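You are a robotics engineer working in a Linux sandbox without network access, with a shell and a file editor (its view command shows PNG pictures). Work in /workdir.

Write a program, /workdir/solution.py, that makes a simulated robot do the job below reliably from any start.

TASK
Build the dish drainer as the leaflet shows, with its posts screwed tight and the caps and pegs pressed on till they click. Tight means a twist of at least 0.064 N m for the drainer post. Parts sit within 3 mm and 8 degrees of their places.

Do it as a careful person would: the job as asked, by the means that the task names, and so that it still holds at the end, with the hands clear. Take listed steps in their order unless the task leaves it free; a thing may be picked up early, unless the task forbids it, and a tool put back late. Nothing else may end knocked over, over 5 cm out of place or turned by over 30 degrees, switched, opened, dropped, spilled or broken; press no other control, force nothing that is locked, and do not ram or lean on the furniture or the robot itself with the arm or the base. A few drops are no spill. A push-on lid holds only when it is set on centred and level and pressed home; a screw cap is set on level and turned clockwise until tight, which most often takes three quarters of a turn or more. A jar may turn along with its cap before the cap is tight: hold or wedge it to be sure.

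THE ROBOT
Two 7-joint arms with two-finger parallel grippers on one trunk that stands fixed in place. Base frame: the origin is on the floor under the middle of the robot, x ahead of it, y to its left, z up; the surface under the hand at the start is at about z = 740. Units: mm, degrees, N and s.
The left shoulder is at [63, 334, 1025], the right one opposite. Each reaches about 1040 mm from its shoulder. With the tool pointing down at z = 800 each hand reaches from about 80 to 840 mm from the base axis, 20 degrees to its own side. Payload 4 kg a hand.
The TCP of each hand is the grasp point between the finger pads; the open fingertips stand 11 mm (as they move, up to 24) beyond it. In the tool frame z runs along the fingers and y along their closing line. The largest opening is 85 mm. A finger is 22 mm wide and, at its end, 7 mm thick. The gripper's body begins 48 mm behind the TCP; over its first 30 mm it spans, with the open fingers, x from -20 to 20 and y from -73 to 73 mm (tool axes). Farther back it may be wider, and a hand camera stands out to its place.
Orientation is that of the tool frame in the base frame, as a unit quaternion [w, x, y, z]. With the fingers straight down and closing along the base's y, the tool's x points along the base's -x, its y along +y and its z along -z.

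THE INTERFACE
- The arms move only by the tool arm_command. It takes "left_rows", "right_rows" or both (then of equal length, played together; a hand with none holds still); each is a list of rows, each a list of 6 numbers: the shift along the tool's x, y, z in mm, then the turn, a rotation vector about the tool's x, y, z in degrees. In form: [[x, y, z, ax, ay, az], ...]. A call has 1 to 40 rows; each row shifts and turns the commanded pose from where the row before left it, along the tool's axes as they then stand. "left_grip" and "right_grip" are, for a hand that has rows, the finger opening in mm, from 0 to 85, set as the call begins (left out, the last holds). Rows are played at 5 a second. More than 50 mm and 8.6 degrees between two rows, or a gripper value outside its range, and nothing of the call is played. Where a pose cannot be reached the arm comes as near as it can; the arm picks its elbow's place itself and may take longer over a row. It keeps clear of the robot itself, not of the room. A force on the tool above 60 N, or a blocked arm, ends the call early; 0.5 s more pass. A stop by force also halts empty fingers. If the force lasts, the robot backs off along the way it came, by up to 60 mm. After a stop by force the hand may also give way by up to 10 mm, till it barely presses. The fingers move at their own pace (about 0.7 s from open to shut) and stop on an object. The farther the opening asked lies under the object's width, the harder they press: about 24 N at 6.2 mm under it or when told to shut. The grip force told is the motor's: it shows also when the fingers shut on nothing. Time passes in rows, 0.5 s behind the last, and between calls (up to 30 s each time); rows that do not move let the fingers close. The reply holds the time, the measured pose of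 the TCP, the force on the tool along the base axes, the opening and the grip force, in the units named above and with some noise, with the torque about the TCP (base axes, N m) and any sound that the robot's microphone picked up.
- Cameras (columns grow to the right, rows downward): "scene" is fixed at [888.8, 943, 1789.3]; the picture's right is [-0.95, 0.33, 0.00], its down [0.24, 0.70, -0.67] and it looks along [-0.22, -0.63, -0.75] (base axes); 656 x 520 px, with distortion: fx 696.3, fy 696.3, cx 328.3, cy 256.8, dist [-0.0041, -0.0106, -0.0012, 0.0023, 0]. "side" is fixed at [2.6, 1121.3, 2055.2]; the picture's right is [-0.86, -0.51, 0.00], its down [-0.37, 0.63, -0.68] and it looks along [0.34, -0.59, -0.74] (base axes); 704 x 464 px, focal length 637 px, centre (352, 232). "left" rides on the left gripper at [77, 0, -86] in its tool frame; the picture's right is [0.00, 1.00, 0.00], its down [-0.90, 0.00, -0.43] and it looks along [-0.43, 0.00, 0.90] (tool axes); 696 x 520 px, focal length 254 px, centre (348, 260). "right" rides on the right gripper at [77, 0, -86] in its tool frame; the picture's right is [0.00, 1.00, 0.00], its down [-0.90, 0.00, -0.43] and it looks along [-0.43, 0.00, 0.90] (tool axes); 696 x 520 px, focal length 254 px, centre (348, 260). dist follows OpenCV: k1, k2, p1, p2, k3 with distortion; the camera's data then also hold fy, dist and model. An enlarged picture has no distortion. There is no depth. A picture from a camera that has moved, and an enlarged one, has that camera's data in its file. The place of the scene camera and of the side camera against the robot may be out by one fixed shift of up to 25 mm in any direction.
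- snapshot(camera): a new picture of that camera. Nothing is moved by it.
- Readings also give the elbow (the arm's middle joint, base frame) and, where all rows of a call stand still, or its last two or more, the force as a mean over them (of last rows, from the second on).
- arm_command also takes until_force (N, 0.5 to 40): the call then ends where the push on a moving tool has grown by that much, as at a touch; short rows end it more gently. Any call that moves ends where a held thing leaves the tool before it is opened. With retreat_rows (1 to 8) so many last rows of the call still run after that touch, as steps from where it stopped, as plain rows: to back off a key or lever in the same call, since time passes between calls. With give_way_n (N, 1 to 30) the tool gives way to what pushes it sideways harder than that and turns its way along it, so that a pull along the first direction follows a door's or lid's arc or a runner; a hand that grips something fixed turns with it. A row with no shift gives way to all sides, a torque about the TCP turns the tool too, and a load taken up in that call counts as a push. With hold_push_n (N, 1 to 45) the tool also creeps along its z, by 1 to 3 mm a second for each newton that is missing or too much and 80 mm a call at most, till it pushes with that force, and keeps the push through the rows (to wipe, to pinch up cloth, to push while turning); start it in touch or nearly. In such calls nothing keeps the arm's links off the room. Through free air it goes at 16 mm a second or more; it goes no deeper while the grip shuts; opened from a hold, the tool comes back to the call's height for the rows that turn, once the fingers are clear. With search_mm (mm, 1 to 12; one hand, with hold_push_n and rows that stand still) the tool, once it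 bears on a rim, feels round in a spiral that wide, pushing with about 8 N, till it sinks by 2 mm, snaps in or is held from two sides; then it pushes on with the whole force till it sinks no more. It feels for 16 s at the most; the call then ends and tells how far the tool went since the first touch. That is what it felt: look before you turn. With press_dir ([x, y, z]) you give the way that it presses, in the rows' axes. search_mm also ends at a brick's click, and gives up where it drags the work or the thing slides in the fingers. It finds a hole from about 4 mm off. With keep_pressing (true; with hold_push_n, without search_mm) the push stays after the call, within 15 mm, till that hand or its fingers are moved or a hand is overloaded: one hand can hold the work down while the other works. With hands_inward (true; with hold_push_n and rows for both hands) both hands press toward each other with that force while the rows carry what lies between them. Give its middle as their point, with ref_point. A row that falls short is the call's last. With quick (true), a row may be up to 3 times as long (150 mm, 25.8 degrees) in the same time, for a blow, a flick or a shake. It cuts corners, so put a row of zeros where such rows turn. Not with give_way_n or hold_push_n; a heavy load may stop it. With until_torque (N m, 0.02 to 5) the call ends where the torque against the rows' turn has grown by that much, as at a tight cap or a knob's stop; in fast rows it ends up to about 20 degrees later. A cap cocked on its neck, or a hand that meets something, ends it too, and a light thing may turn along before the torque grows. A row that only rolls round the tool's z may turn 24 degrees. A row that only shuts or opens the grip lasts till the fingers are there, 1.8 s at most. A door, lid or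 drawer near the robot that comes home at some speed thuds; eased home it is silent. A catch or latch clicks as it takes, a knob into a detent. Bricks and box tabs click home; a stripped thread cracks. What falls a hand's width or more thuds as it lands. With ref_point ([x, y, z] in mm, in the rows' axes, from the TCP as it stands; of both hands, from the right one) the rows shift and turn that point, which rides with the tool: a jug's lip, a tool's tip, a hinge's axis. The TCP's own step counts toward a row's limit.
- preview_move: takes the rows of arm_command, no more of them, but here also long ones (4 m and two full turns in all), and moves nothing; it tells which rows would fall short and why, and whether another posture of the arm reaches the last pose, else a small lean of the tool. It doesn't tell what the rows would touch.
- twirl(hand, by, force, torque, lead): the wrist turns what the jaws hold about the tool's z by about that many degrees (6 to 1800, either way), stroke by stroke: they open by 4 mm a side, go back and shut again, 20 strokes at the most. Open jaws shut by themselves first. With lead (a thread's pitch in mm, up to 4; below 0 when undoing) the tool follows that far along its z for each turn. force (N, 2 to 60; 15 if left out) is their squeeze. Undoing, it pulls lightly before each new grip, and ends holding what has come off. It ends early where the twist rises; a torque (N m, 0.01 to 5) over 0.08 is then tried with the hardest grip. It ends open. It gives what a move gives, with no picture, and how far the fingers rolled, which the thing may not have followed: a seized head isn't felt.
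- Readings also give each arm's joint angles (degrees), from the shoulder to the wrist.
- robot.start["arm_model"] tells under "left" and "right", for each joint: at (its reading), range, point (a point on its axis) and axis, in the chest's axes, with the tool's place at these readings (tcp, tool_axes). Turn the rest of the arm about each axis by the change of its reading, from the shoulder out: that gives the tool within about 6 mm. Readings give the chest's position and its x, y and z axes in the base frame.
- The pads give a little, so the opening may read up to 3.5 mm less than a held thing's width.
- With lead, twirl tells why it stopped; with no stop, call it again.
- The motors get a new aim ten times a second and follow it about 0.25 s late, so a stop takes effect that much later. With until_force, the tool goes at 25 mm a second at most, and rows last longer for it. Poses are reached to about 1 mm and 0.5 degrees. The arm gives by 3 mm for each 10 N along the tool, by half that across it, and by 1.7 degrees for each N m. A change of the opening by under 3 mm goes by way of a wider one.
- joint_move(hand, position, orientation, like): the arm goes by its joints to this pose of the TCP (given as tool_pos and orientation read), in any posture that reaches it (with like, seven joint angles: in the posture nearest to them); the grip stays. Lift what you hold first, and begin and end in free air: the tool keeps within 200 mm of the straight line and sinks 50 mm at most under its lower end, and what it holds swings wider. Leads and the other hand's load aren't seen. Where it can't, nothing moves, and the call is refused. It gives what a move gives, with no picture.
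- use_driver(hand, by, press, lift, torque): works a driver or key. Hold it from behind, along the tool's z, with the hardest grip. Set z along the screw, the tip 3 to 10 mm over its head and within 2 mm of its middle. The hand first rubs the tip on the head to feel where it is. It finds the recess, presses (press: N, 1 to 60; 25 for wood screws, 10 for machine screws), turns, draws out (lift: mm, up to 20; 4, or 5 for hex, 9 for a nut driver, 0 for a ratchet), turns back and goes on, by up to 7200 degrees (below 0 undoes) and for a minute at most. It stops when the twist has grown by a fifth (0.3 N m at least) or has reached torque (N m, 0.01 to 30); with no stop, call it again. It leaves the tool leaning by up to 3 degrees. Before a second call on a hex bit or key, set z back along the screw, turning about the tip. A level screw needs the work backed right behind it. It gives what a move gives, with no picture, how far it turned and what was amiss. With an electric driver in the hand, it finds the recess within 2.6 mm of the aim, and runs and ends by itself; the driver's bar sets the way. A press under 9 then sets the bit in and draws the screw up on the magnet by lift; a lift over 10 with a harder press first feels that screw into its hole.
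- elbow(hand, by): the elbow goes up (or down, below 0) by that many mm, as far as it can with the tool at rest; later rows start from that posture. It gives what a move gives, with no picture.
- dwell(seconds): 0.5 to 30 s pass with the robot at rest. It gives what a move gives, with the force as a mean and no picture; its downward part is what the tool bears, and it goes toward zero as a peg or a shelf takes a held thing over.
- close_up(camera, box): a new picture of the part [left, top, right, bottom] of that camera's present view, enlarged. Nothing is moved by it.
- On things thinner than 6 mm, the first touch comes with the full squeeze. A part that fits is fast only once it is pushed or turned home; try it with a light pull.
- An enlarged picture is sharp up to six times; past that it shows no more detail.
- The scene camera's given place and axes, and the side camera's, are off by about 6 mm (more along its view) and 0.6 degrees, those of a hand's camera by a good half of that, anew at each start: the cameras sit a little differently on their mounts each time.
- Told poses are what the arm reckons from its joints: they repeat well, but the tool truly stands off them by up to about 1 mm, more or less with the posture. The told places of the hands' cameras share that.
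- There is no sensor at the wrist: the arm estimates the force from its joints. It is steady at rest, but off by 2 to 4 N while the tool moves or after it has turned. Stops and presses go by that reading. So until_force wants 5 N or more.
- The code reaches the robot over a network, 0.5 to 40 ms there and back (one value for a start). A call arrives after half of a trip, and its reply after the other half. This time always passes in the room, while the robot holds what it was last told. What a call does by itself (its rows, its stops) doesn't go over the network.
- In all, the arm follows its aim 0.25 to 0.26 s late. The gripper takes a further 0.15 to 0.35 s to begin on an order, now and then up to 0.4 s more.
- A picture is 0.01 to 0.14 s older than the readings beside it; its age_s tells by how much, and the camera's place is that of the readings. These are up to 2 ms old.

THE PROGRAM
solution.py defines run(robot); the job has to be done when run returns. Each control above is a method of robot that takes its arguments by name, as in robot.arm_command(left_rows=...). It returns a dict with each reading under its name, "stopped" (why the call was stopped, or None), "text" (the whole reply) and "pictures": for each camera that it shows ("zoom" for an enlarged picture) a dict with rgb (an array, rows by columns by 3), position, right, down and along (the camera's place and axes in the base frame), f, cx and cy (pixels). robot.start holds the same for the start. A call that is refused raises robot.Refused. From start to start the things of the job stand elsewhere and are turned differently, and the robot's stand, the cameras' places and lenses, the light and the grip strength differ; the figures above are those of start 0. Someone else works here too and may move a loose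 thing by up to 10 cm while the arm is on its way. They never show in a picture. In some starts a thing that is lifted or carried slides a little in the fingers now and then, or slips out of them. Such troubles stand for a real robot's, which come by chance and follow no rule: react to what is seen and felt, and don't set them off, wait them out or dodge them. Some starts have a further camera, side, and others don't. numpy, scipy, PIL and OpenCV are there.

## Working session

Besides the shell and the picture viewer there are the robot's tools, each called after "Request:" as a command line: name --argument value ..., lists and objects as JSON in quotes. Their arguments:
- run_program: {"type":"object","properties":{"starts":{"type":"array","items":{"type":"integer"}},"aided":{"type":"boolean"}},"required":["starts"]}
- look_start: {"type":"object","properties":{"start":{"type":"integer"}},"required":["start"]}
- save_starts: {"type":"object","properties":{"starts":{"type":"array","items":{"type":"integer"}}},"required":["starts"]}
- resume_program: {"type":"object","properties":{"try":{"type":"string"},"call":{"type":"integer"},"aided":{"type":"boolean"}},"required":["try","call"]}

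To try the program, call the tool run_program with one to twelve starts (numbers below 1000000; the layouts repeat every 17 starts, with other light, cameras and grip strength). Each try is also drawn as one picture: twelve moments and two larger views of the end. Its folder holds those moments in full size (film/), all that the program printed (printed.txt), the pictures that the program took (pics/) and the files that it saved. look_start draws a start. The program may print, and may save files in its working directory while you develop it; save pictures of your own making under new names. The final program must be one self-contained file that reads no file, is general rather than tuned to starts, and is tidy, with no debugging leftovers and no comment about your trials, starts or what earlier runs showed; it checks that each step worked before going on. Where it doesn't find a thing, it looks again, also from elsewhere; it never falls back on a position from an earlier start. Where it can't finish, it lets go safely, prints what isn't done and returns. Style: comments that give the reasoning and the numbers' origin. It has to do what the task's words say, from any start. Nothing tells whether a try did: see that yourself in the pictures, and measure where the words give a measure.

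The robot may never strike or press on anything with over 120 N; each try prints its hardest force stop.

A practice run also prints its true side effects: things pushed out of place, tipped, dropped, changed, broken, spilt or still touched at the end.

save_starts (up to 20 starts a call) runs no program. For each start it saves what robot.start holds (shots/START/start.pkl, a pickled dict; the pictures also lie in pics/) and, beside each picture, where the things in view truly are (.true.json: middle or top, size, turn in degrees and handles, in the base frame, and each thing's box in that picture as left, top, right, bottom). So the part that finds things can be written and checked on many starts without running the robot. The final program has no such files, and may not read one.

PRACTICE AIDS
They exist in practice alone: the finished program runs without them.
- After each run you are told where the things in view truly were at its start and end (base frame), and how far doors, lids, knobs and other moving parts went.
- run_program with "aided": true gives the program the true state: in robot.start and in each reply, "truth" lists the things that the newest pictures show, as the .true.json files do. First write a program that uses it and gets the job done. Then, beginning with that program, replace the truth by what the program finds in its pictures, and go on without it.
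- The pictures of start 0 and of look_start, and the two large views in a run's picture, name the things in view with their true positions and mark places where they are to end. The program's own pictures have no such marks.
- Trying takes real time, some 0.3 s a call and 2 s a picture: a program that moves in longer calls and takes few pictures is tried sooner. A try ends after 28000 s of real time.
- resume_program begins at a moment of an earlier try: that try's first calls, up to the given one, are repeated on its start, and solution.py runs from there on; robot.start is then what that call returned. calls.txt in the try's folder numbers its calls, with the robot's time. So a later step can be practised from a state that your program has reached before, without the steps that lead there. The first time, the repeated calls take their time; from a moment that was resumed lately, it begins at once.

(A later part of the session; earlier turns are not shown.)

```bash
cd /workdir; cat src/b_vision.py
```

```text
# ---------------------------------------------------------------------------- pictures

# The hand camera in the tool frame, as the robot's description gives it.
CAMERA = pose((76.9, 0, -86), (0, -25.5, 0)) @ spin(90)
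FOCAL, PICTURE = 254.2, np.array([696, 520])
COLOURS = ("dark", "pink", "plain")
# For each, the least step across an edge that stands out from shading, as a share of the
# brightness there.
LEAST_STEP = np.array([0.14, 0.22, 0.04])

# A grid on the table, wider than both arms reach.
CELL, CORNER, GRID = 2.0, np.array([60.0, -860.0]), (560, 860)


def cell_of(points):
    index = np.rint((np.asarray(points)[..., :2] - CORNER) / CELL).astype(int)
    return np.clip(index[..., 0], 0, GRID[0] - 1), np.clip(index[..., 1], 0, GRID[1] - 1)


class View:
    """One picture of a hand camera. `lens` holds that camera's mounting error and white."""

    def __init__(self, picture, lens, told, opening):
        self.lens, self.told = lens, told
        self.focal = picture["f"]
        self.centre = np.array([picture["cx"], picture["cy"]]) - 0.5
        self.rgb = picture["rgb"]
        self.size = np.array(self.rgb.shape[1::-1])
        light, red, warm = self.layers()
        # Toward the inside of a dark, a pink and a grey thing, one of these layers rises.
        self.signs = np.dstack([-light, (red - warm / 2) / (light + 12), red])
        self.hand_pieces = [moved(told @ inverse(CAMERA), piece)
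                            for piece in sum(gripper_pieces(opening), [])[:-2]]

    @property
    def fingers(self):
        return self.cover(self.hand_pieces, 1 + self.focal / 100)

    @property
    def eye(self):
        return self.told @ self.lens.error

    def project(self, points, eye=None):
        eye = self.eye if eye is None else eye
        local = (points - eye[:3, 3]) @ eye[:3, :3]
        return self.centre + self.focal * local[..., :2] / np.maximum(local[..., 2:], 5)

    def scale(self, points):
        """Pixels per mm at these points."""
        return self.focal / np.maximum((points - self.eye[:3, 3]) @ self.eye[:3, 2], 5)

    def cover(self, pieces, margin=0):
        """A mask of what these pieces cover in the picture."""
        mask = np.zeros(self.rgb.shape[:2], np.uint8)
        for piece in pieces:
            uv = np.clip(self.project(piece), -20000, 20000)
            if (uv.max(0) > 0).all() and (uv.min(0) < self.size).all():
                cv2.fillConvexPoly(mask, cv2.convexHull(np.rint(uv * 8).astype(np.int32)), 1, shift=3)
        return cv2.dilate(mask, np.ones((2 * int(margin) + 1,) * 2)) if margin >= 1 else mask

    def layers(self):
        """Brightness, red less green, and red less blue, smoothed against the grain."""
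        rgb = cv2.GaussianBlur(self.rgb.astype(np.float32) / self.lens.white, (0, 0), 0.8)
        return rgb.mean(2), rgb[..., 0] - rgb[..., 1], rgb[..., 0] - rgb[..., 2]

    def sample(self, uv):
        """The three signs at these pixels (rows x columns x 2)."""
        return cv2.remap(self.signs, uv.astype(np.float32), None, cv2.INTER_LINEAR,
                         borderMode=cv2.BORDER_REPLICATE)

    def share(self, colour):
        """How surely each pixel has this colour, from 0 to 1."""
        light, red, warm = self.layers()
        if colour == "dark":
            # Darker than its surroundings within about 25 mm, so that shade does not count.
            width = 2 * int(self.focal / 25) + 1
            around = cv2.morphologyEx(light, cv2.MORPH_CLOSE, np.ones((width, width)))
            neutral = (red < 0.5 * light + 5) & (red > -0.25 * (light + 7))
            value = np.where(neutral, (0.82 - (light + 3) / (around + 3)) / 0.25, 0)
        elif colour == "pink":
            value = (red / (light + 7) - 0.45) / 0.3
        elif colour == "table":
            value = (-red / (light + 7) - 0.06) / 0.06
        elif colour == "board":
            value = np.where(red < 0.45 * light, (warm / (light + 7) - 0.28) / 0.1, 0)
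        else:
            value = 1 - self.share("table") - self.share("board")
        return np.clip(value, 0, 1).astype(np.float32)

    def from_above(self, image, height):
        """The image thrown onto the level plane at this height, on the table's grid."""
        eye = self.eye
        steps = np.c_[(0, CELL, 0), (CELL, 0, 0), np.r_[CORNER, height] - eye[:3, 3]]
        lens = np.array([[self.focal, 0, self.centre[0]], [0, self.focal, self.centre[1]], UP])
        plane = cv2.warpPerspective(image, lens @ eye[:3, :3].T @ steps, GRID[::-1],
                                    flags=cv2.INTER_LINEAR | cv2.WARP_INVERSE_MAP)
        depth = eye[:3, 2] @ steps
        ahead = np.add.outer(np.arange(GRID[0]) * depth[1], np.arange(GRID[1]) * depth[0])
        return plane * (np.abs(ahead + depth[2] - 400) < 380)


class Evidence:
    """How well several views agree that a point in space has a colour."""

    def __init__(self, views, colour, known=()):
        self.images = []
        for view in views:
            valid = 1 - np.maximum(view.fingers, view.cover(known, 1)).astype(np.float32)
            self.images.append((view, view.share(colour) * valid, valid))
        self.planes = {}

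    def at(self, height):
        height = 2 * round(height / 2)
        if height not in self.planes:
            hits = sum(view.from_above(image, height) for view, image, _ in self.images)
            looks = sum(view.from_above(valid, height) for view, _, valid in self.images)
            self.planes[height] = hits / (looks + 0.2)
        return self.planes[height]


# ---------------------------------------------------------------------------- fitting

Outline = namedtuple("Outline", "points normals colours")
# Of the outline's points, so many are in sight, and so many of those lie on an edge.
Fit = namedtuple("Fit", "pose agreement seen count")


def merit(found):
    """Good agreement over few points may be chance, so the count weighs in."""
    return found.agreement * np.sqrt(found.count)


def is_sure(found):
    """For a fit of the base. One that is off by one hole misses two of the ten holes and half of
    the tray's outline, and so stays under 0.7."""
    return found.agreement > 0.72 and found.count > 60


def outline(shape, T, view, known=()):
    """Points of the model that lie on its visible outline, with outward normals in the picture."""
    points, normals, colours = [], [], []
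    for colour, piece in shape.marks:
        uv = view.project(moved(T, piece))
        order = cv2.convexHull(uv.astype(np.float32), returnPoints=False)[:, 0]
        order = np.r_[order, order[0]]
        sides = np.diff(uv[order], axis=0)
        run = np.r_[0, np.cumsum(norm(sides))]
        count = int(np.clip(run[-1] / (2 + view.focal / 130), 6, 200))
        at = (np.arange(count) + 0.5) * run[-1] / count
        side = sides[np.clip(np.searchsorted(run, at) - 1, 0, len(sides) - 1)]
        points.append(np.stack([np.interp(at, run, piece[order, k]) for k in range(3)], 1))
        normals.append(side[:, ::-1] * (1, -1) / (norm(side)[:, None] + 1e-9))
        colours.append(np.full(count, COLOURS.index(colour)))
    points, normals, colours = map(np.concatenate, (points, normals, colours))
    own = [piece for colour, piece in shape.marks if colour != "plain"] + list(shape.screens)
    hidden = view.cover([moved(T, piece) for piece in own])
    if shape.colour == "pink":
        eye = view.eye[:3, 3]
        hidden |= view.cover([piece for piece in view.hand_pieces
                              if norm(piece.mean(0) - eye) < norm(shape.centre(T) - eye)], 1)
    else:
        # Black on black shows no edge, or the wrong one, whichever thing is in front.
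        hidden |= view.fingers | view.cover(known, 1 + view.focal / 400)
    beside = np.rint(view.project(moved(T, points)) + 2 * normals).astype(int)
    good = ((beside > 3) & (beside < view.size - 4)).all(1)
    good[good] = hidden[beside[good, 1], beside[good, 0]] == 0
    return Outline(points[good], normals[good], colours[good])


def edge_strength(view, line, inside, outside):
    """The step from the outside to the inside, also in units of the least step that counts."""
    inside, outside, colours = view.sample(inside), view.sample(outside), line.colours[:, None]
    step = np.take_along_axis(inside - outside, colours[..., None], 2)[..., 0]
    light = 10 - np.minimum(inside[..., 0], outside[..., 0])
    return step, step / np.where(colours == COLOURS.index("pink"), 1, light) / LEAST_STEP[colours]


def find_edges(view, line, T, reach):
    """For each outline point the sharpest fitting edge within reach, and whether there is one."""
    world = moved(T, line.points)
    span = np.clip(reach * np.median(view.scale(world)), 2, 30)
    offsets = np.linspace(-span, span, 25)
    normals = line.normals[:, None]
    uv = view.project(world)[:, None] + offsets[:, None] * normals
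    half = max(1.3, span / 12)
    step, strength = edge_strength(view, line, uv - half * normals, uv + half * normals)
    rows = np.arange(len(uv))
    best = (step * (1 - 0.4 * (offsets / span) ** 2))[:, 1:-1].argmax(1) + 1
    before, peak, after = step[rows, best - 1], step[rows, best], step[rows, best + 1]
    fine = np.clip(0.5 * (before - after) / np.minimum(before - 2 * peak + after, -1e-6), -2, 2)
    edges = uv[rows, best] + (fine * span / 12)[:, None] * line.normals
    return edges, (strength[rows, best] > 1) & (np.abs(fine) < 2)


def fit(shape, guess, views, spread, axes=None, known=()):
    """The pose near `guess` at which the model's outlines lie on the pictures' edges.

    `spread` tells how far the guess may be off: three shifts and three turns about the
    thing's middle, along `axes` (the base's if left out).
    """
    spread = np.array(spread, float)
    frame = pose(shape.centre(guess))
    if axes is not None:
        frame[:3, :3] = axes[:3, :3]
    local = inverse(frame) @ guess

    def at(change):
        return frame @ pose(change[..., :3], change[..., 3:]) @ local

    def outlines(change):
        lines = [(view, outline(shape, at(change), view, known)) for view in views]
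        return [(view, line) for view, line in lines if len(line.points) > 3]

    # First a coarse draw from the spread, as edges alone would settle on a neighbour.
    change, draw = np.zeros(6), np.random.default_rng(0).normal(size=(700, 6))
    draw[0] = 0
    for share, band in ((1, 2.5), (0.4, 1.8), (0.15, 1.2)) if spread[:3].max() > 1 else ():
        trials = change + draw * spread * share
        poses, score, count = at(trials), 0, 1
        for view, line in outlines(change):
            line = Outline(*(column[::1 + len(line.points) // 70] for column in line))
            uv = view.project(moved(poses, line.points)).swapaxes(0, 1)
            across = max(1.5, band * view.scale(frame[:3, 3])) * line.normals[:, None]
            strength = edge_strength(view, line, uv - across, uv + across)[1]
            score, count = score + np.clip(strength, -1, 3).sum(0), count + len(uv)
        change = trials[np.argmax(score / count - 0.01 * ((trials / spread) ** 2).sum(1))]

    # Then Gauss-Newton on the edges. A seventh unknown lets the outline swell or shrink.
    state, prior = np.r_[change, 0], np.r_[spread, 0.2] ** -2.0
    nudges = np.r_[np.zeros((1, 6)), np.eye(6) * 0.01]
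    for reach in (3, 2, 1.2, 1.2):
        matched = [(view, line, *find_edges(view, line, at(state[:6]), reach))
                   for view, line in outlines(state[:6])]
        for _ in range(3):
            normal, pull, near = np.diag(prior), -prior * state, []
            for view, line, edges, found in matched:
                world = moved(at(state[:6] + nudges), line.points)
                scale = view.scale(world[0])
                miss = ((view.project(world) - edges) * line.normals).sum(2) / scale
                slope = np.c_[(miss[1:] - miss[0]).T / 0.01, np.ones(len(edges))]
                miss, noise = miss[0] + state[6], np.hypot(0.2, 0.4 / scale)
                # A view's points share its errors, so together they weigh as 30 at most.
                weight = found * min(1, 30 / (found.sum() + 1)) / noise ** 2
                weight = weight / (1 + (miss / (noise * reach)) ** 2)
                normal, pull = normal + slope.T * weight @ slope, pull - slope.T @ (weight * miss)
                near.extend(found / (1 + (miss / (0.5 + 0.9 / scale)) ** 4))
            state = state + np.linalg.solve(normal, pull)
    return Fit(at(state[:6]), sum(near) / max(len(near), 1), len(near), sum(near))


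def candidates(shape, evidence, rests, supports, area, most):
    """The likeliest poses, by how many of the shape's cores have its colour."""
    found = []
    for (rest, period), support in itertools.product(rests, supports):
        cores = moved(raised(rest, support), np.r_[shape.cores, shape.gaps])
        anchor = cores[0] * (1, 1, 0)
        first = evidence.at(cores[0, 2]) * area
        rows, columns = np.nonzero(first > 0.45)
        keep = np.argsort(-first[rows, columns], kind="stable")[:6000]
        spots = CORNER + CELL * np.c_[rows[keep], columns[keep]]
        # Yaw steps that move the farthest core by 3 mm.
        steps = int(np.radians(period) * norm((cores - anchor)[:, :2]).max() / 3) + 1
        yaws = np.arange(steps) * period / steps
        offsets = moved(spin(yaws), cores - anchor)
        score = sum(evidence.at(core[2])[cell_of(spots[:, None] + offsets[:, k, :2])]
                    * (1 if k < len(shape.cores) else -1)
                    for k, core in enumerate(cores)) / len(shape.cores)
        taken = []
        for k in np.argsort(-score.max(1)):
            if score[k].max() < 0.35 or len(taken) == most:
                break
            if all(norm(spots[k] - spot) > 12 for spot in taken):
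                taken.append(spots[k])
                T = pose((*spots[k], support)) @ spin(yaws[score[k].argmax()]) @ pose(-anchor) @ rest
                found.append((score[k].max(), T))
    return [T for _, T in sorted(found, key=lambda entry: -entry[0])]


def find(shape, views, area, known, wanted, fallen=False):
    """Up to `wanted` things of this shape in the area, the surest first.

    Unless they may have fallen, they are taken to stand upright on the table or on a board."""
    rests, supports, spread = shape.rests[:1], LEVELS[:2], (2, 2, 1.5, 1.5, 1.5, 3)
    groups, tried = [views], 3 * wanted + 6
    if fallen:
        rests, supports, spread, tried = shape.rests + shape.leans, LEVELS, (3, 3, 3, 5, 5, 4), 24
    if shape is SHELF:
        # It may lie aslant on other things; then the views disagree, and each proposes alone.
        groups, tried = [[view] for view in views], 2 * len(supports)
        supports, spread = supports + 6, (2, 2, 5, 5, 5, 3)
    fits = []
    for group in groups:
        evidence = Evidence(group, shape.colour, known)
        for guess in candidates(shape, evidence, rests, supports, area, wanted + 5)[:tried]:
            found = fit(shape, guess, group, spread, known=known)
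            if len(group) < len(views) and found.agreement > 0.4:
                found = fit(shape, found.pose, views, spread, known=known)
            fits.append(found)
    result = []
    for new in sorted(fits, key=merit, reverse=True):
        if new.agreement > 0.4 and new.count > 12 and all(
                norm(shape.centre(new.pose) - shape.centre(old.pose)) > 15 for old in result):
            result.append(new)
    return result[:wanted]


def refit_cap(found, views):
    """A cap looks much the same whichever way it stands or lies, so every way is tried."""
    fits, middle = [found], pose(CAP.centre(found.pose))
    for rest, period in CAP.rests:
        for yaw in range(0, max(period, 1), 30):
            guess = middle @ spin(yaw) @ pose(-CAP.centre(rest)) @ rest
            fits.append(fit(CAP, guess, views, (1.5, 1.5, 1.5, 3, 3, 10)))
    return max(fits, key=lambda each: each.agreement)


def pin_end(T, views):
    """The pose of a lying post, end for end if the bright pin shows at its other end."""
    def contrast(end):
        total = 0
        for view in views:
            uv = view.project(moved(end, on_axis(114, 118, 122)))
            aside = np.multiply.outer((0, -1, 1), (uv[2] - uv[0])[::-1] * (1, -1))
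            pin, left, right = view.sample(uv + aside[:, None]).mean(1) * (0.01, 1, 0)
            total += min(norm(pin - left), norm(pin - right))
        return total

    return max(T, T @ pose((0, 0, 110), (0, 180, 0)), key=contrast)


class Lens:
    """What is learnt about one hand camera: how it sits on its mount, and its colour cast."""

    def __init__(self):
        self.error, self.white = np.eye(4), np.ones(3, np.float32)


def calibrate(sightings):
    """Fits the cameras' mounting errors and the base's pose to the rails' holes.

    `sightings` pairs each view with the base's pose as that view alone shows it.
    """
    holes = Shape("holes", "dark", [TRAY], marks=HOLE_MARKS)
    lenses = list(dict.fromkeys(view.lens for view, _ in sightings))
    edges = []
    for view, T in sightings:
        line = outline(holes, T, view)
        uv, found = find_edges(view, line, T, 1.2)
        edges.append((view, line.points[found], line.normals[found], uv[found]))
    start = levelled(sightings[0][1])
    # The unknowns, each in units of its described error: the base (the table's height is known),
    # the holes' seeming size, each camera's mount, and the arm's own error at each view.
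    sizes = np.r_[50, 50, 1, 10, 0.5, np.tile([4, 4, 4, 0.4, 0.4, 0.4], len(lenses)),
                  np.tile([0.5, 0.5, 0.5, 0.1, 0.1, 0.1], len(edges))]

    def unpack(x):
        x = x * sizes
        errors = pose(*x[5:].reshape(-1, 2, 3).swapaxes(0, 1))
        return pose((*start[:2, 3] + x[:2], TABLE + x[2])) @ spin(yaw_of(start) + x[3]), x[4], errors

    def misses(x):
        base, swell, errors = unpack(x)
        result = [x]
        for (view, points, normals, uv), slack in zip(edges, errors[len(lenses):]):
            world = moved(base, points)
            seen = view.project(world, view.told @ slack @ errors[lenses.index(view.lens)])
            result.append((((seen - uv) * normals).sum(1) + swell) / 0.6)
        return np.concatenate(result)

    base, _, errors = unpack(least_squares(misses, np.zeros(len(sizes)), method="lm").x)
    for lens, error in zip(lenses, errors):
        lens.error = error
    # The tray is a neutral grey.
    for view, T in sightings:
        uv = view.project(moved(T, [(x, y, 10) for x in range(-130, -20, 10) for y in (-15, 0, 15)]))
        columns, rows = np.clip(uv, 0, view.size - 1).astype(int).T
        grey = np.median(view.rgb[rows, columns], 0)
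        view.lens.white = np.clip(grey / grey.mean(), 0.85, 1.15).astype(np.float32)
    return base
```

```bash
cd /workdir; cat src/c_plan.py src/d_arms.py
```

```text
# ---------------------------------------------------------------------------- reach

# From the robot's arm model: shoulders, upper arm, forearm, and from the wrist to the TCP.
SIDE, OTHER = {"left": 1, "right": -1}, {"left": "right", "right": "left"}
SHOULDER = {hand: np.array([60, 330 * SIDE[hand], 1025.0]) for hand in HANDS}
UPPER_ARM, FOREARM, WRIST = 420.8, 314.4, 309.5
LONGEST = UPPER_ARM + FOREARM - 13
DOWN = pose(turn=(0, 180, 0))
PARKED = {hand: pose((350, 450 * SIDE[hand], 1020)) @ spin(180) @ DOWN for hand in HANDS}
# The hands' middle lines keep this far apart, as each one's camera stands out 100 mm.
ARM_GAP = 215
Posture = namedtuple("Posture", "reach twist bend roll")


def wrist_of(tools):
    return tools[..., :3, 3] - WRIST * tools[..., :3, 2]


def posture(hand, tools):
    """The wrist's distance from the shoulder, and joints 5, 6 and 7, with the elbow up."""
    arm = wrist_of(tools) - SHOULDER[hand]
    reach = norm(arm)
    corner = (FOREARM ** 2 + reach ** 2 - UPPER_ARM ** 2) / (2 * FOREARM * reach)
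    slope = np.degrees(np.arccos(arm[..., 2] / reach) + np.arccos(np.clip(corner, -1, 1)))
    forearm = (spin(np.degrees(np.arctan2(arm[..., 1], arm[..., 0])))
               @ pose(turn=np.multiply.outer(slope, (0, 1, 0))))
    M = np.swapaxes(forearm[..., :3, :3], -1, -2) @ tools[..., :3, :3]
    return Posture(reach, np.degrees(np.arctan2(M[..., 1, 2], M[..., 0, 2])),
                   np.degrees(np.arccos(np.clip(M[..., 2, 2], -1, 1))),
                   SIDE[hand] * np.degrees(np.arctan2(-M[..., 2, 1], M[..., 2, 0])))


def high_elbow(hand, tools):
    """Where the elbow is when it stands as high as it can."""
    arm = wrist_of(tools) - SHOULDER[hand]
    reach = norm(arm)[..., None]
    along = np.minimum((UPPER_ARM ** 2 - FOREARM ** 2 + reach ** 2) / (2 * reach), UPPER_ARM)
    across = UP - arm * arm[..., 2:] / reach ** 2
    return (SHOULDER[hand] + along * arm / reach
            + np.sqrt(UPPER_ARM ** 2 - along ** 2) * across / norm(across)[..., None])


def arm_gap(hand, tools, other_tool):
    """For each pose, the distance between the middle lines of the two hands and forearms."""
    def line(side, poses):
        joints = poses[..., :3, 3], wrist_of(poses), high_elbow(side, poses)
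        return np.stack([a + (b - a) * t for a, b in zip(joints, joints[1:])
                         for t in (0, 0.25, 0.5, 0.75)], -2)
    gaps = cdist(line(hand, tools).reshape(-1, 3), line(OTHER[hand], other_tool))
    return gaps.reshape(len(tools), -1).min(1)


def strain(hand, tools, slack=0):
    """A cost for these poses, roughly in seconds.

    It is infinite where a joint nears its end, where the other arm stands when parked, and
    where the hand lies so flat that the forearm comes down to the things on the table.
    `slack` widens these limits, in mm or degrees."""
    reach, twist, bend, roll = posture(hand, tools)
    tilt = 180 - lean_of(tools)
    excess = np.max([300 - reach, reach - LONGEST, np.abs(twist) - 95, 18 - bend, bend - 112,
                     np.abs(roll) - 160, 150 - wrist_of(tools)[:, 0], tilt - 57,
                     ARM_GAP - arm_gap(hand, tools, PARKED[OTHER[hand]])], 0)
    cost = (np.maximum(reach - 690, 0) / 10 + np.maximum(np.abs(roll) - 90, 0) / 25
            + (tilt / 20) ** 2)
    return np.where(excess < slack, cost, np.inf)


def effort(hand, start, tools):
    """Roughly the seconds that the way from one pose to others takes."""
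    return (norm(tools[..., :3, 3] - start[..., :3, 3]) / 300
            + np.abs(posture(hand, tools).roll - posture(hand, start).roll) / 70)


def tilt_and_yaw(tool):
    axis = np.cross(-UP, tool[:3, 2])
    tilt = axis / (norm(axis) + 1e-9) * (180 - lean_of(tool))
    return tilt, yaw_of(pose(turn=-tilt) @ tool @ DOWN)


def way_between(hand, start, goal, roll):
    """Poses from start to goal, turning the way round that keeps joint 7 in its range.

    The wrist goes in a straight line, so it stays in reach. `roll` is joint 7's reading.
    """
    (tilt, yaw), (end_tilt, end_yaw) = tilt_and_yaw(start), tilt_and_yaw(goal)
    ways = []
    for turn in wrapped(end_yaw - yaw) + np.array([0, 360, -360]):
        steps = max(norm(goal[:3, 3] - start[:3, 3]) / 20, abs(turn) / 6, norm(end_tilt - tilt) / 4)
        t = np.linspace(0, 1, int(steps) + 2)[:, None]
        way = pose(turn=tilt + t * (end_tilt - tilt)) @ spin(yaw + t[:, 0] * turn) @ DOWN
        way[:, :3, 3] = (1 - t) * wrist_of(start) + t * wrist_of(goal) + WRIST * way[:, :3, 2]
        rolls = np.unwrap(posture(hand, way).roll, period=360)
        last = rolls[-1] + 360 * round((roll - rolls[0]) / 360)
        ways.append((max(abs(last), 170), len(ways), way))
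    return min(ways)[2]


# ---------------------------------------------------------------------------- room

def surface_points(pieces, spacing):
    points = []
    for piece in pieces:
        for corners in piece[ConvexHull(piece).simplices]:
            n = int(norm(corners - np.roll(corners, 1, 0)).max() / spacing * 1.5) + 1
            shares = [(i, j, n - i - j) for i in range(n + 1) for j in range(n + 1 - i)]
            points.append(np.array(shares) / n @ corners)
    points = np.concatenate(pieces + points)
    return points[np.unique(np.rint(points / spacing), axis=0, return_index=True)[1]]


@functools.lru_cache(None)
def gripper_points(opening):
    fingers, body = gripper_pieces(opening)
    return surface_points(fingers, 4), surface_points(body + CAMERA_PIECES, 14)


@functools.lru_cache(None)
def shape_points(shape):
    return surface_points(shape.solids, 5)


def draw_heights(heights, shape, T):
    """Raises the height map to the top of this thing, 1 mm wider all round."""
    for piece, faces in zip(shape.solids, shape.faces):
        world = moved(T, piece)
        (i0, i1), (j0, j1) = cell_of([world.min(0) - CELL, world.max(0) + CELL])
        x, y = np.meshgrid(np.arange(i0, i1 + 1), np.arange(j0, j1 + 1), indexing="ij")
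        normals = faces[:, :3] @ T[:3, :3].T
        offsets = faces[:, 3] - normals @ T[:3, 3] - norm(normals[:, :2])
        upward = np.where(np.abs(normals[:, 2]) < 1e-4, 1e-4, normals[:, 2])
        levels = -((np.dstack([x, y]) * CELL + CORNER) @ normals[:, :2].T + offsets) / upward
        top = np.minimum(levels[..., upward > 0].min(2), world[:, 2].max())
        inside = top >= levels[..., upward < 0].max(2) - 0.5
        patch = heights[i0:i1 + 1, j0:j1 + 1]
        patch[inside] = np.maximum(patch, top)[inside]


def widened(image, margin):
    size = 2 * int(margin / CELL) + 1
    return cv2.dilate(image, cv2.getStructuringElement(cv2.MORPH_ELLIPSE, (size, size)))


def around(point, radius):
    area = np.zeros(GRID, np.uint8)
    i, j = cell_of(point)
    return cv2.circle(area, (int(j), int(i)), int(radius / CELL), 1, -1)


class Terrain:
    """How high things stand on the table. All moves near things are vertical, so a pose
    that lies above this map can also be reached from above."""

    def __init__(self, ground, things):
        self.heights = ground.copy()
        for shape, T in things:
            draw_heights(self.heights, shape, T)
        self.maps = {0: self.heights}

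    def clearance(self, poses, points, margin=0):
        """How far the points stay above all that stands within the margin of them."""
        if margin not in self.maps:
            self.maps[margin] = widened(self.heights, margin)
        world = moved(poses, points)
        return (world[..., 2] - self.maps[margin][cell_of(world)]).min(-1)

    def hand_clearance(self, tools, opening, margin=0):
        """The same for a hand; its body is known less well than its fingers and gets 8 mm more."""
        fingers, body = gripper_points(round(opening))
        return np.minimum(self.clearance(tools, fingers, margin),
                          self.clearance(tools, body, margin + 8) - 4)


def flight(hand, way, terrain, opening, load):
    """The way, raised to one hill that keeps the hand and its load 18 mm above the terrain,
    and drawn in toward the shoulder where the height takes it out of reach."""
    way = way.copy()
    for _ in range(3):
        room = terrain.hand_clearance(way, opening, 14)
        if load is not None:
            room = np.minimum(room, terrain.clearance(way, load, 14))
        z = way[:, 2, 3] + np.maximum(18 - room, 0)
        way[:, 2, 3] = np.minimum(np.maximum.accumulate(z), np.maximum.accumulate(z[::-1])[::-1])
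        arm = wrist_of(way) - SHOULDER[hand]
        level = np.sqrt(np.maximum((LONGEST + 3) ** 2 - arm[:, 2] ** 2, 300 ** 2))
        way[:, :2, 3] -= arm[:, :2] * np.maximum(1 - level / norm(arm[:, :2]), 0)[:, None]
    return way


# ---------------------------------------------------------------------------- grips

Grip = namedtuple("Grip", "tool width cost")
Grasp = namedtuple("Grasp", "least hand grip gap starts costs")
Move = namedtuple("Move", "cost hand grip gap pick goal")
ROUND, EITHER_WAY = np.arange(0, 360, 15.0), np.array([0, 180.0])
SLANTS = (0, 10, -10, 20, -20, 30, -30, 40, -40)
CROSSWISE = (35, -35, 45, -45, 55, -55, 70, -70, 90, -90, 135, -135)


def grip(point, width, depth, slant=0, offset=0, facing=0, cost=0):
    """The tool's pose on a part. The fingertips go `depth` beyond the point, which lies
    `offset` from the pads' middle; the tool slants about its closing line."""
    tool = (pose(point) @ spin(facing) @ pose(turn=(0, slant, 0)) @ DOWN
            @ pose((-offset, 0, depth - finger_reach(width))))
    return Grip(tool, width, cost)


def corner_grips(points, width, depths, facings=(0,)):
    """Grips for a part that lies on its side, where only a corner of the pads has room."""
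    return [grip(point, width, depth, slant, offset, facing, 8 - depth / 2 + abs(offset) / 4)
            for point in points for depth in depths for slant in CROSSWISE
            for offset in (0, -3, 3, -6, 6) for facing in facings]


def gap_grips(length, depths):
    """Grips from end to end, or aslant of that, which get a short lying part out of a gap."""
    lying = pose((0, 0, length / 2), (0, 90, 0))
    return [Grip(lying @ spin(90 + skew) @ grip((0, 0, 0), length, depth).tool, length,
                 12 - depth / 2 + abs(skew) / 5)
            for depth in depths for skew in (0, 22, -22, 45, -45, 68, -68)]


def corner_drop(slant):
    """How much lower than its middle a slanted fingertip reaches."""
    return 11 * abs(np.sin(np.radians(slant)))


# For each kind: its grips, and the turns about its z that leave it the same.
GRIPS = {
    HOOP: ([grip((0, 0, 78.5), 6, 14, slant) for slant in SLANTS]
           + corner_grips([(45, 0, 45)], 6, (2, -1), (90, -90)), EITHER_WAY),
    POST: ([grip((0, 0, 102), 14, 15, slant) for slant in SLANTS]
           + corner_grips([(0, 0, 80)], 14, (5.5, 2)), ROUND),
    SHELF: ([grip((62.5, 0, 22), 3, 15.5 - corner_drop(slant), slant, 0, facing)
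             for slant in SLANTS[:7] for facing in (90, -90)], EITHER_WAY),
    CAP: ([grip((0, 0, 10), 19, depth - corner_drop(slant), slant, cost=7 - depth)
           for slant in SLANTS for depth in (7, 4)]
          + corner_grips([(0, 0, 10), (0, 0, 13)], 19, (7, 5, 3)) + gap_grips(21.5, (7, 4)), ROUND),
    PEG: ([grip((0, 0, 48), 12, 15, slant) for slant in SLANTS]
          + corner_grips([(0, 0, 38)], 12, (5.5, 2)), ROUND),
    CUP: ([grip((0, 0, 76), 54, 9 - corner_drop(slant) / 2, slant) for slant in SLANTS]
          + [grip((0, 0, 48), 52, 12, slant, cost=4) for slant in CROSSWISE], ROUND),
}
# How much wider than the part the fingers open to take it (where room is short, less), and to
# let it go.
TAKE_GAPS, LEAVE_GAP = (20, 8), 14


def upright_frame(shape, T):
    """For a round part, the same pose with its y axis level: the fingers close along it."""
    if len(GRIPS[shape][1]) == 2:
        return T
    return T @ spin(np.degrees(np.arctan2(T[2, 1], T[2, 0])))


def pose_costs(hand, tools, width, gap, rise, terrain, floor, slack=0):
    """The cost of holding a part at these poses and of rising from there; infinite if it can't.

    `floor` is the least room that the fingertips need under them."""
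    cost = np.full(len(tools), np.inf)
    level = np.abs(tools[:, 2, 1]) < 0.3
    if level.any():
        cost[level] = sum(strain(hand, raised(tools[level], z), slack) for z in (0, rise)) / 2
    for opening in (min(width + gap, 85), width):
        able = np.isfinite(cost)
        if able.any():
            room = terrain.hand_clearance(tools[able], opening)
            snug = terrain.hand_clearance(tools[able], opening, 4) < floor
            cost[able] += np.where(room < floor - slack, np.inf, 2.0 * snug)
    return cost


def place_costs(hand, places, width, terrain, entry, slack=0):
    """`entry` is how deep the part goes into its seat, or 0 on the table. A part in a seat
    may be let go before it is home, so there the fingers may lack some room."""
    floor = -3 if entry else 0.5
    return pose_costs(hand, places, width, LEAVE_GAP, max(entry + 25, 40), terrain, floor, slack)


def plan_place(hand, tool, shape, held, width, goals, terrain, entry):
    """The best pose of the tool that brings a held part to one of the goals, or None.

    The part never sits in the fingers quite as planned, so the limits are a little wider."""
    places = np.concatenate([goal @ spin(GRIPS[shape][1]) for goal in goals]) @ inverse(held)
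    costs = place_costs(hand, places, width, terrain, entry, 3) + 3 * effort(hand, tool, places)
    return places[costs.argmin()] if np.isfinite(costs.min()) else None


def grasps(shape, start, terrain, failed=()):
    """The ways to take a part at this pose, those by the surest grips first.

    Each holds the tool's poses round the part, and their costs: more for poses like `failed` ones."""
    grips, turns = GRIPS[shape]
    starts = upright_frame(shape, start) @ spin(turns)
    options = [(each.cost + (TAKE_GAPS[0] - gap) / 4, each, gap) for each in grips for gap in TAKE_GAPS]
    for (least, each, gap), hand in itertools.product(sorted(options, key=lambda o: o[0]), HANDS):
        picks = starts @ each.tool
        costs = least + pose_costs(hand, picks, each.width, gap, 70, terrain, 0.9)
        if np.isfinite(costs.min()):
            costs += sum(6 * (apart(picks, old.pick)[1] < 18) for old in failed if old.hand == hand)
            yield Grasp(least, hand, each, gap, starts, costs)


def plan_move(shape, options, goal, terrain, tools, entry):
    """The cheapest of these grasps that also sets the part on the goal, or None.

    `tools` are the hands' present poses."""
    best = None
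    for least, hand, each, gap, starts, costs in options:
        if best and least > best.cost:
            break
        picks, places = starts @ each.tool, goal @ spin(GRIPS[shape][1]) @ each.tool
        onward = place_costs(hand, places, each.width, terrain, entry) + effort(hand, picks[:, None], places)
        costs = costs + effort(hand, tools[hand], picks) + onward.min(1)
        if costs.min() < (best.cost if best else np.inf):
            best = Move(costs.min(), hand, each, gap, picks[costs.argmin()], goal)
    return best


def plan_stroke(post, terrain, first_hand):
    """The hand, and its poses 10 degrees apart, for the best clockwise stroke on a post.

    Where no hand reaches the post from straight above, a slanted one goes round like a crank."""
    best = (0, None, None)
    for hand, each in itertools.product(HANDS, GRIPS[POST][0][:len(SLANTS)]):
        tools = post @ spin(-10.0 * np.arange(36)) @ each.tool
        costs = strain(hand, tools)
        able = np.isfinite(costs) & (terrain.hand_clearance(tools, 14 + LEAVE_GAP, 6) > 5)
        slant = 180 - lean_of(tools[0])
        for first, count in itertools.product(range(36), range(5, 24)):
            steps = (first + np.arange(count)) % 36
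            if able[steps].all() and np.abs(np.diff(posture(hand, tools[steps]).roll)).max() < 40:
                worth = (count * (3 if slant < 3 else 1) * (1.2 if hand == first_hand else 1)
                         / (1 + 0.1 * costs[steps].max()))
                if worth > best[0]:
                    best = (worth, hand, tools[steps])
    return best[1:]


def viewpoints(hand, target, distance):
    """Tool poses that show the target clear of the fingers, and their lines of sight."""
    tilts = pose(turn=[(0, 0, 0), (0, 18, 0), (0, -18, 0), (18, 0, 0), (-18, 0, 0),
                       (0, 36, 0), (0, -36, 0), (36, 0, 0), (-36, 0, 0)])
    rays = np.array([(-x, y, 1) for x in (0, 0.35, 0.75) for y in (0, -0.35, 0.35)
                     if x < 0.7 or y == 0])
    tools = (spin(ROUND)[:, None] @ DOWN @ tilts).reshape(-1, 4, 4)
    sights = moved(tools, rays / norm(rays)[:, None])
    places = target - distance * sights - moved(tools, [CAMERA[:3, 3]])
    tools = (pose(places) @ tools[:, None]).reshape(-1, 4, 4)
    able = np.isfinite(strain(hand, tools))
    return tools[able], sights.reshape(-1, 3)[able]


# ---------------------------------------------------------------------------- arms

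class Setback(Exception):
    """A step went wrong; looking again and trying anew may mend it."""


# Paces, as mm and degrees to a row. A plain row may have 50 and 8.6, a quick one three times that.
# The arm is 3.3 N/mm stiff and stops 0.25 s after 60 N, so at GENTLE a blow stays under 120 N.
BRISK, STEADY, GENTLE, SLOW, CREEP = (80, 16), (40, 8), (12, 4), (5, 1), (2.5, 1)
STILL = [[0.0] * 6]
# The arm's force reading is off by up to 4 N while it moves; a touch is twice that.
TOUCH = 8


def rows_through(poses, pace):
    """Rows that lead through these poses at an even pace."""
    distances, angles = apart(poses[:-1], poses[1:])
    clock = np.r_[0, np.cumsum(np.maximum(distances / pace[0], angles / pace[1]) + 1e-6)]
    ticks = np.linspace(0, clock[-1], int(clock[-1]) + 2)
    stops = pose(np.stack([np.interp(ticks, clock, poses[:, k, 3]) for k in range(3)], 1))
    stops[:, :3, :3] = Slerp(clock, Rotation.from_matrix(poses[:, :3, :3]))(ticks).as_matrix()
    steps = inverse(stops[:-1]) @ stops[1:]
    return np.c_[steps[:, :3, 3], turn_of(steps)].tolist()


class Arms:
    """The robot's controls, in terms of poses."""

    def __init__(self, robot):
        self.robot, self.now = robot, robot.start
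        self.lenses = {hand: Lens() for hand in HANDS}
        self.clicks = 0     # parts heard to snap on, less those heard to pop off

    def ask(self, name, **arguments):
        """Works a control and listens."""
        try:
            reply = getattr(self.robot, name)(**arguments)
        except self.robot.Refused as refusal:
            raise Setback(f"{name} was refused: {refusal}") from refusal
        heard = " ".join(line for line in reply["text"].splitlines() if line.startswith("heard"))
        self.clicks += heard.count("snap") + heard.count("click") - heard.count("pop")
        return reply

    def call(self, name, **arguments):
        """Works a control that moves an arm, and returns why it stopped early, if it did."""
        self.now = self.ask(name, **arguments)
        return self.now["stopped"]

    def tool(self, hand):
        w, x, y, z = self.now[hand + "_orientation"]
        return pose(self.now[hand + "_tool_pos"],
                    Rotation.from_quat([x, y, z, w]).as_rotvec(degrees=True))

    def opening(self, hand):
        return self.now[hand + "_gripper_width"]

    def play(self, hand, rows, opening=None, **options):
        if opening is not None:
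            options[hand + "_grip"] = float(np.clip(opening, 0, 85))
        for first in range(0, len(rows), 40):
            stopped = self.call("arm_command", **{hand + "_rows": rows[first:first + 40]}, **options)
            if stopped:
                return stopped
        return None

    def follow(self, hand, poses, pace, opening=None, rest=0):
        """Goes through these poses in free air, and then stands still for `rest` rows."""
        rows = rows_through(np.array([self.tool(hand), *poses]), pace) + STILL * rest
        stopped = self.play(hand, rows, opening, quick=pace == BRISK)
        if stopped:
            raise Setback(f"the {hand} hand {stopped}")

    def settle(self, hand, goal, within=0.7):
        """Goes straight to a pose nearby, and makes up for what the joints' friction leaves."""
        for _ in range(3):
            distance, angle = apart(self.tool(hand), goal)
            if distance < within and angle < within:
                return
            self.follow(hand, [goal], GENTLE, rest=1)

    def rise(self, hand, height):
        """Goes straight up. After a push the first millimetres commanded only take that off."""
        self.settle(hand, raised(self.tool(hand), height), 4)

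    def lower(self, hand, depth, pace=CREEP):
        """Goes straight down until it touches something; tells whether it did."""
        tool = self.tool(hand)
        rows = rows_through(np.array([tool, raised(tool, -depth)]), pace)
        return bool(self.play(hand, rows, until_force=TOUCH))

    def press(self, hand, force, seconds, **options):
        """Presses straight down with this force."""
        down = (self.tool(hand)[:3, :3].T @ -UP).tolist()
        self.play(hand, STILL * round(5 * seconds), hold_push_n=force, press_dir=down, **options)

    def set_fingers(self, hand, opening):
        self.play(hand, STILL, opening)

    def mind_elbow(self, hand):
        """Rolls swing the elbow outward, where a wall may be; this puts it up again."""
        elbow, high = np.array(self.now[hand + "_elbow"]), high_elbow(hand, self.tool(hand))
        if SIDE[hand] * elbow[1] > 460 and SIDE[hand] * (elbow[1] - high[1]) > 90:
            self.call("elbow", hand=hand, by=300)

    def way_to(self, hand, goal):
        return way_between(hand, self.tool(hand), goal, self.now[hand + "_joint angles"][6])

    def travel(self, hand, goal, terrain, opening=None, load=None):
        """Goes straight up, across above the terrain, and straight down to the goal.

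        `load` holds the points of what the hand carries, in the tool frame."""
        pace = BRISK if load is None else STEADY
        for _ in range(3):
            way = self.way_to(hand, goal)
            for width in {round(self.opening(hand)), round(opening or self.opening(hand))}:
                way = flight(hand, way, terrain, width, load)
            if way[:, 2, 3].max() > 1200:
                raise Setback(f"there is no clear way for the {hand} hand")
            if apart(self.tool(hand), way[0])[0] > 3:
                self.follow(hand, way[:1], STEADY)
            # The elbow swings by half the roll, so it is minded after each 70 degrees.
            legs = int(np.ptp(np.unwrap(posture(hand, way).roll, period=360)) / 70) + 1
            for leg in np.array_split(way, legs):
                self.follow(hand, leg, pace, opening)
                self.mind_elbow(hand)
            distance, angle = apart(self.tool(hand), way[-1])
            if distance < 10 and angle < 3:
                self.follow(hand, [way[-1], goal], GENTLE, rest=2)
                return
            self.call("elbow", hand=hand, by=300)
        raise Setback(f"the {hand} hand does not reach its goal")

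    def look(self, hand, points=None):
        """A picture of this hand's camera, enlarged to these points if any are given."""
        eye = self.tool(hand) @ CAMERA
        if points is None:
            picture = self.ask("snapshot", camera=hand)["pictures"][hand]
        else:
            local = moved(inverse(eye), points)
            uv = PICTURE / 2 + FOCAL * local[:, :2] / np.maximum(local[:, 2:], 20)
            low, high = np.clip([uv.min(0) - 12, uv.max(0) + 12], 0, PICTURE)
            size = PICTURE * np.clip(((high - low) / PICTURE).max(), 0.2, 1)
            corner = np.clip((low + high - size) / 2, 0, PICTURE - size)
            box = [int(edge) for edge in (*corner, *(corner + size))]
            picture = self.ask("close_up", camera=hand, box=box)["pictures"]["zoom"]
        # The picture tells its axes more finely than the quaternion does.
        axes = np.c_[picture["right"], picture["down"], picture["along"]]
        eye[:3, :3] = Rotation.from_matrix(axes).as_matrix()
        return View(picture, self.lenses[hand], eye, self.opening(hand))
```

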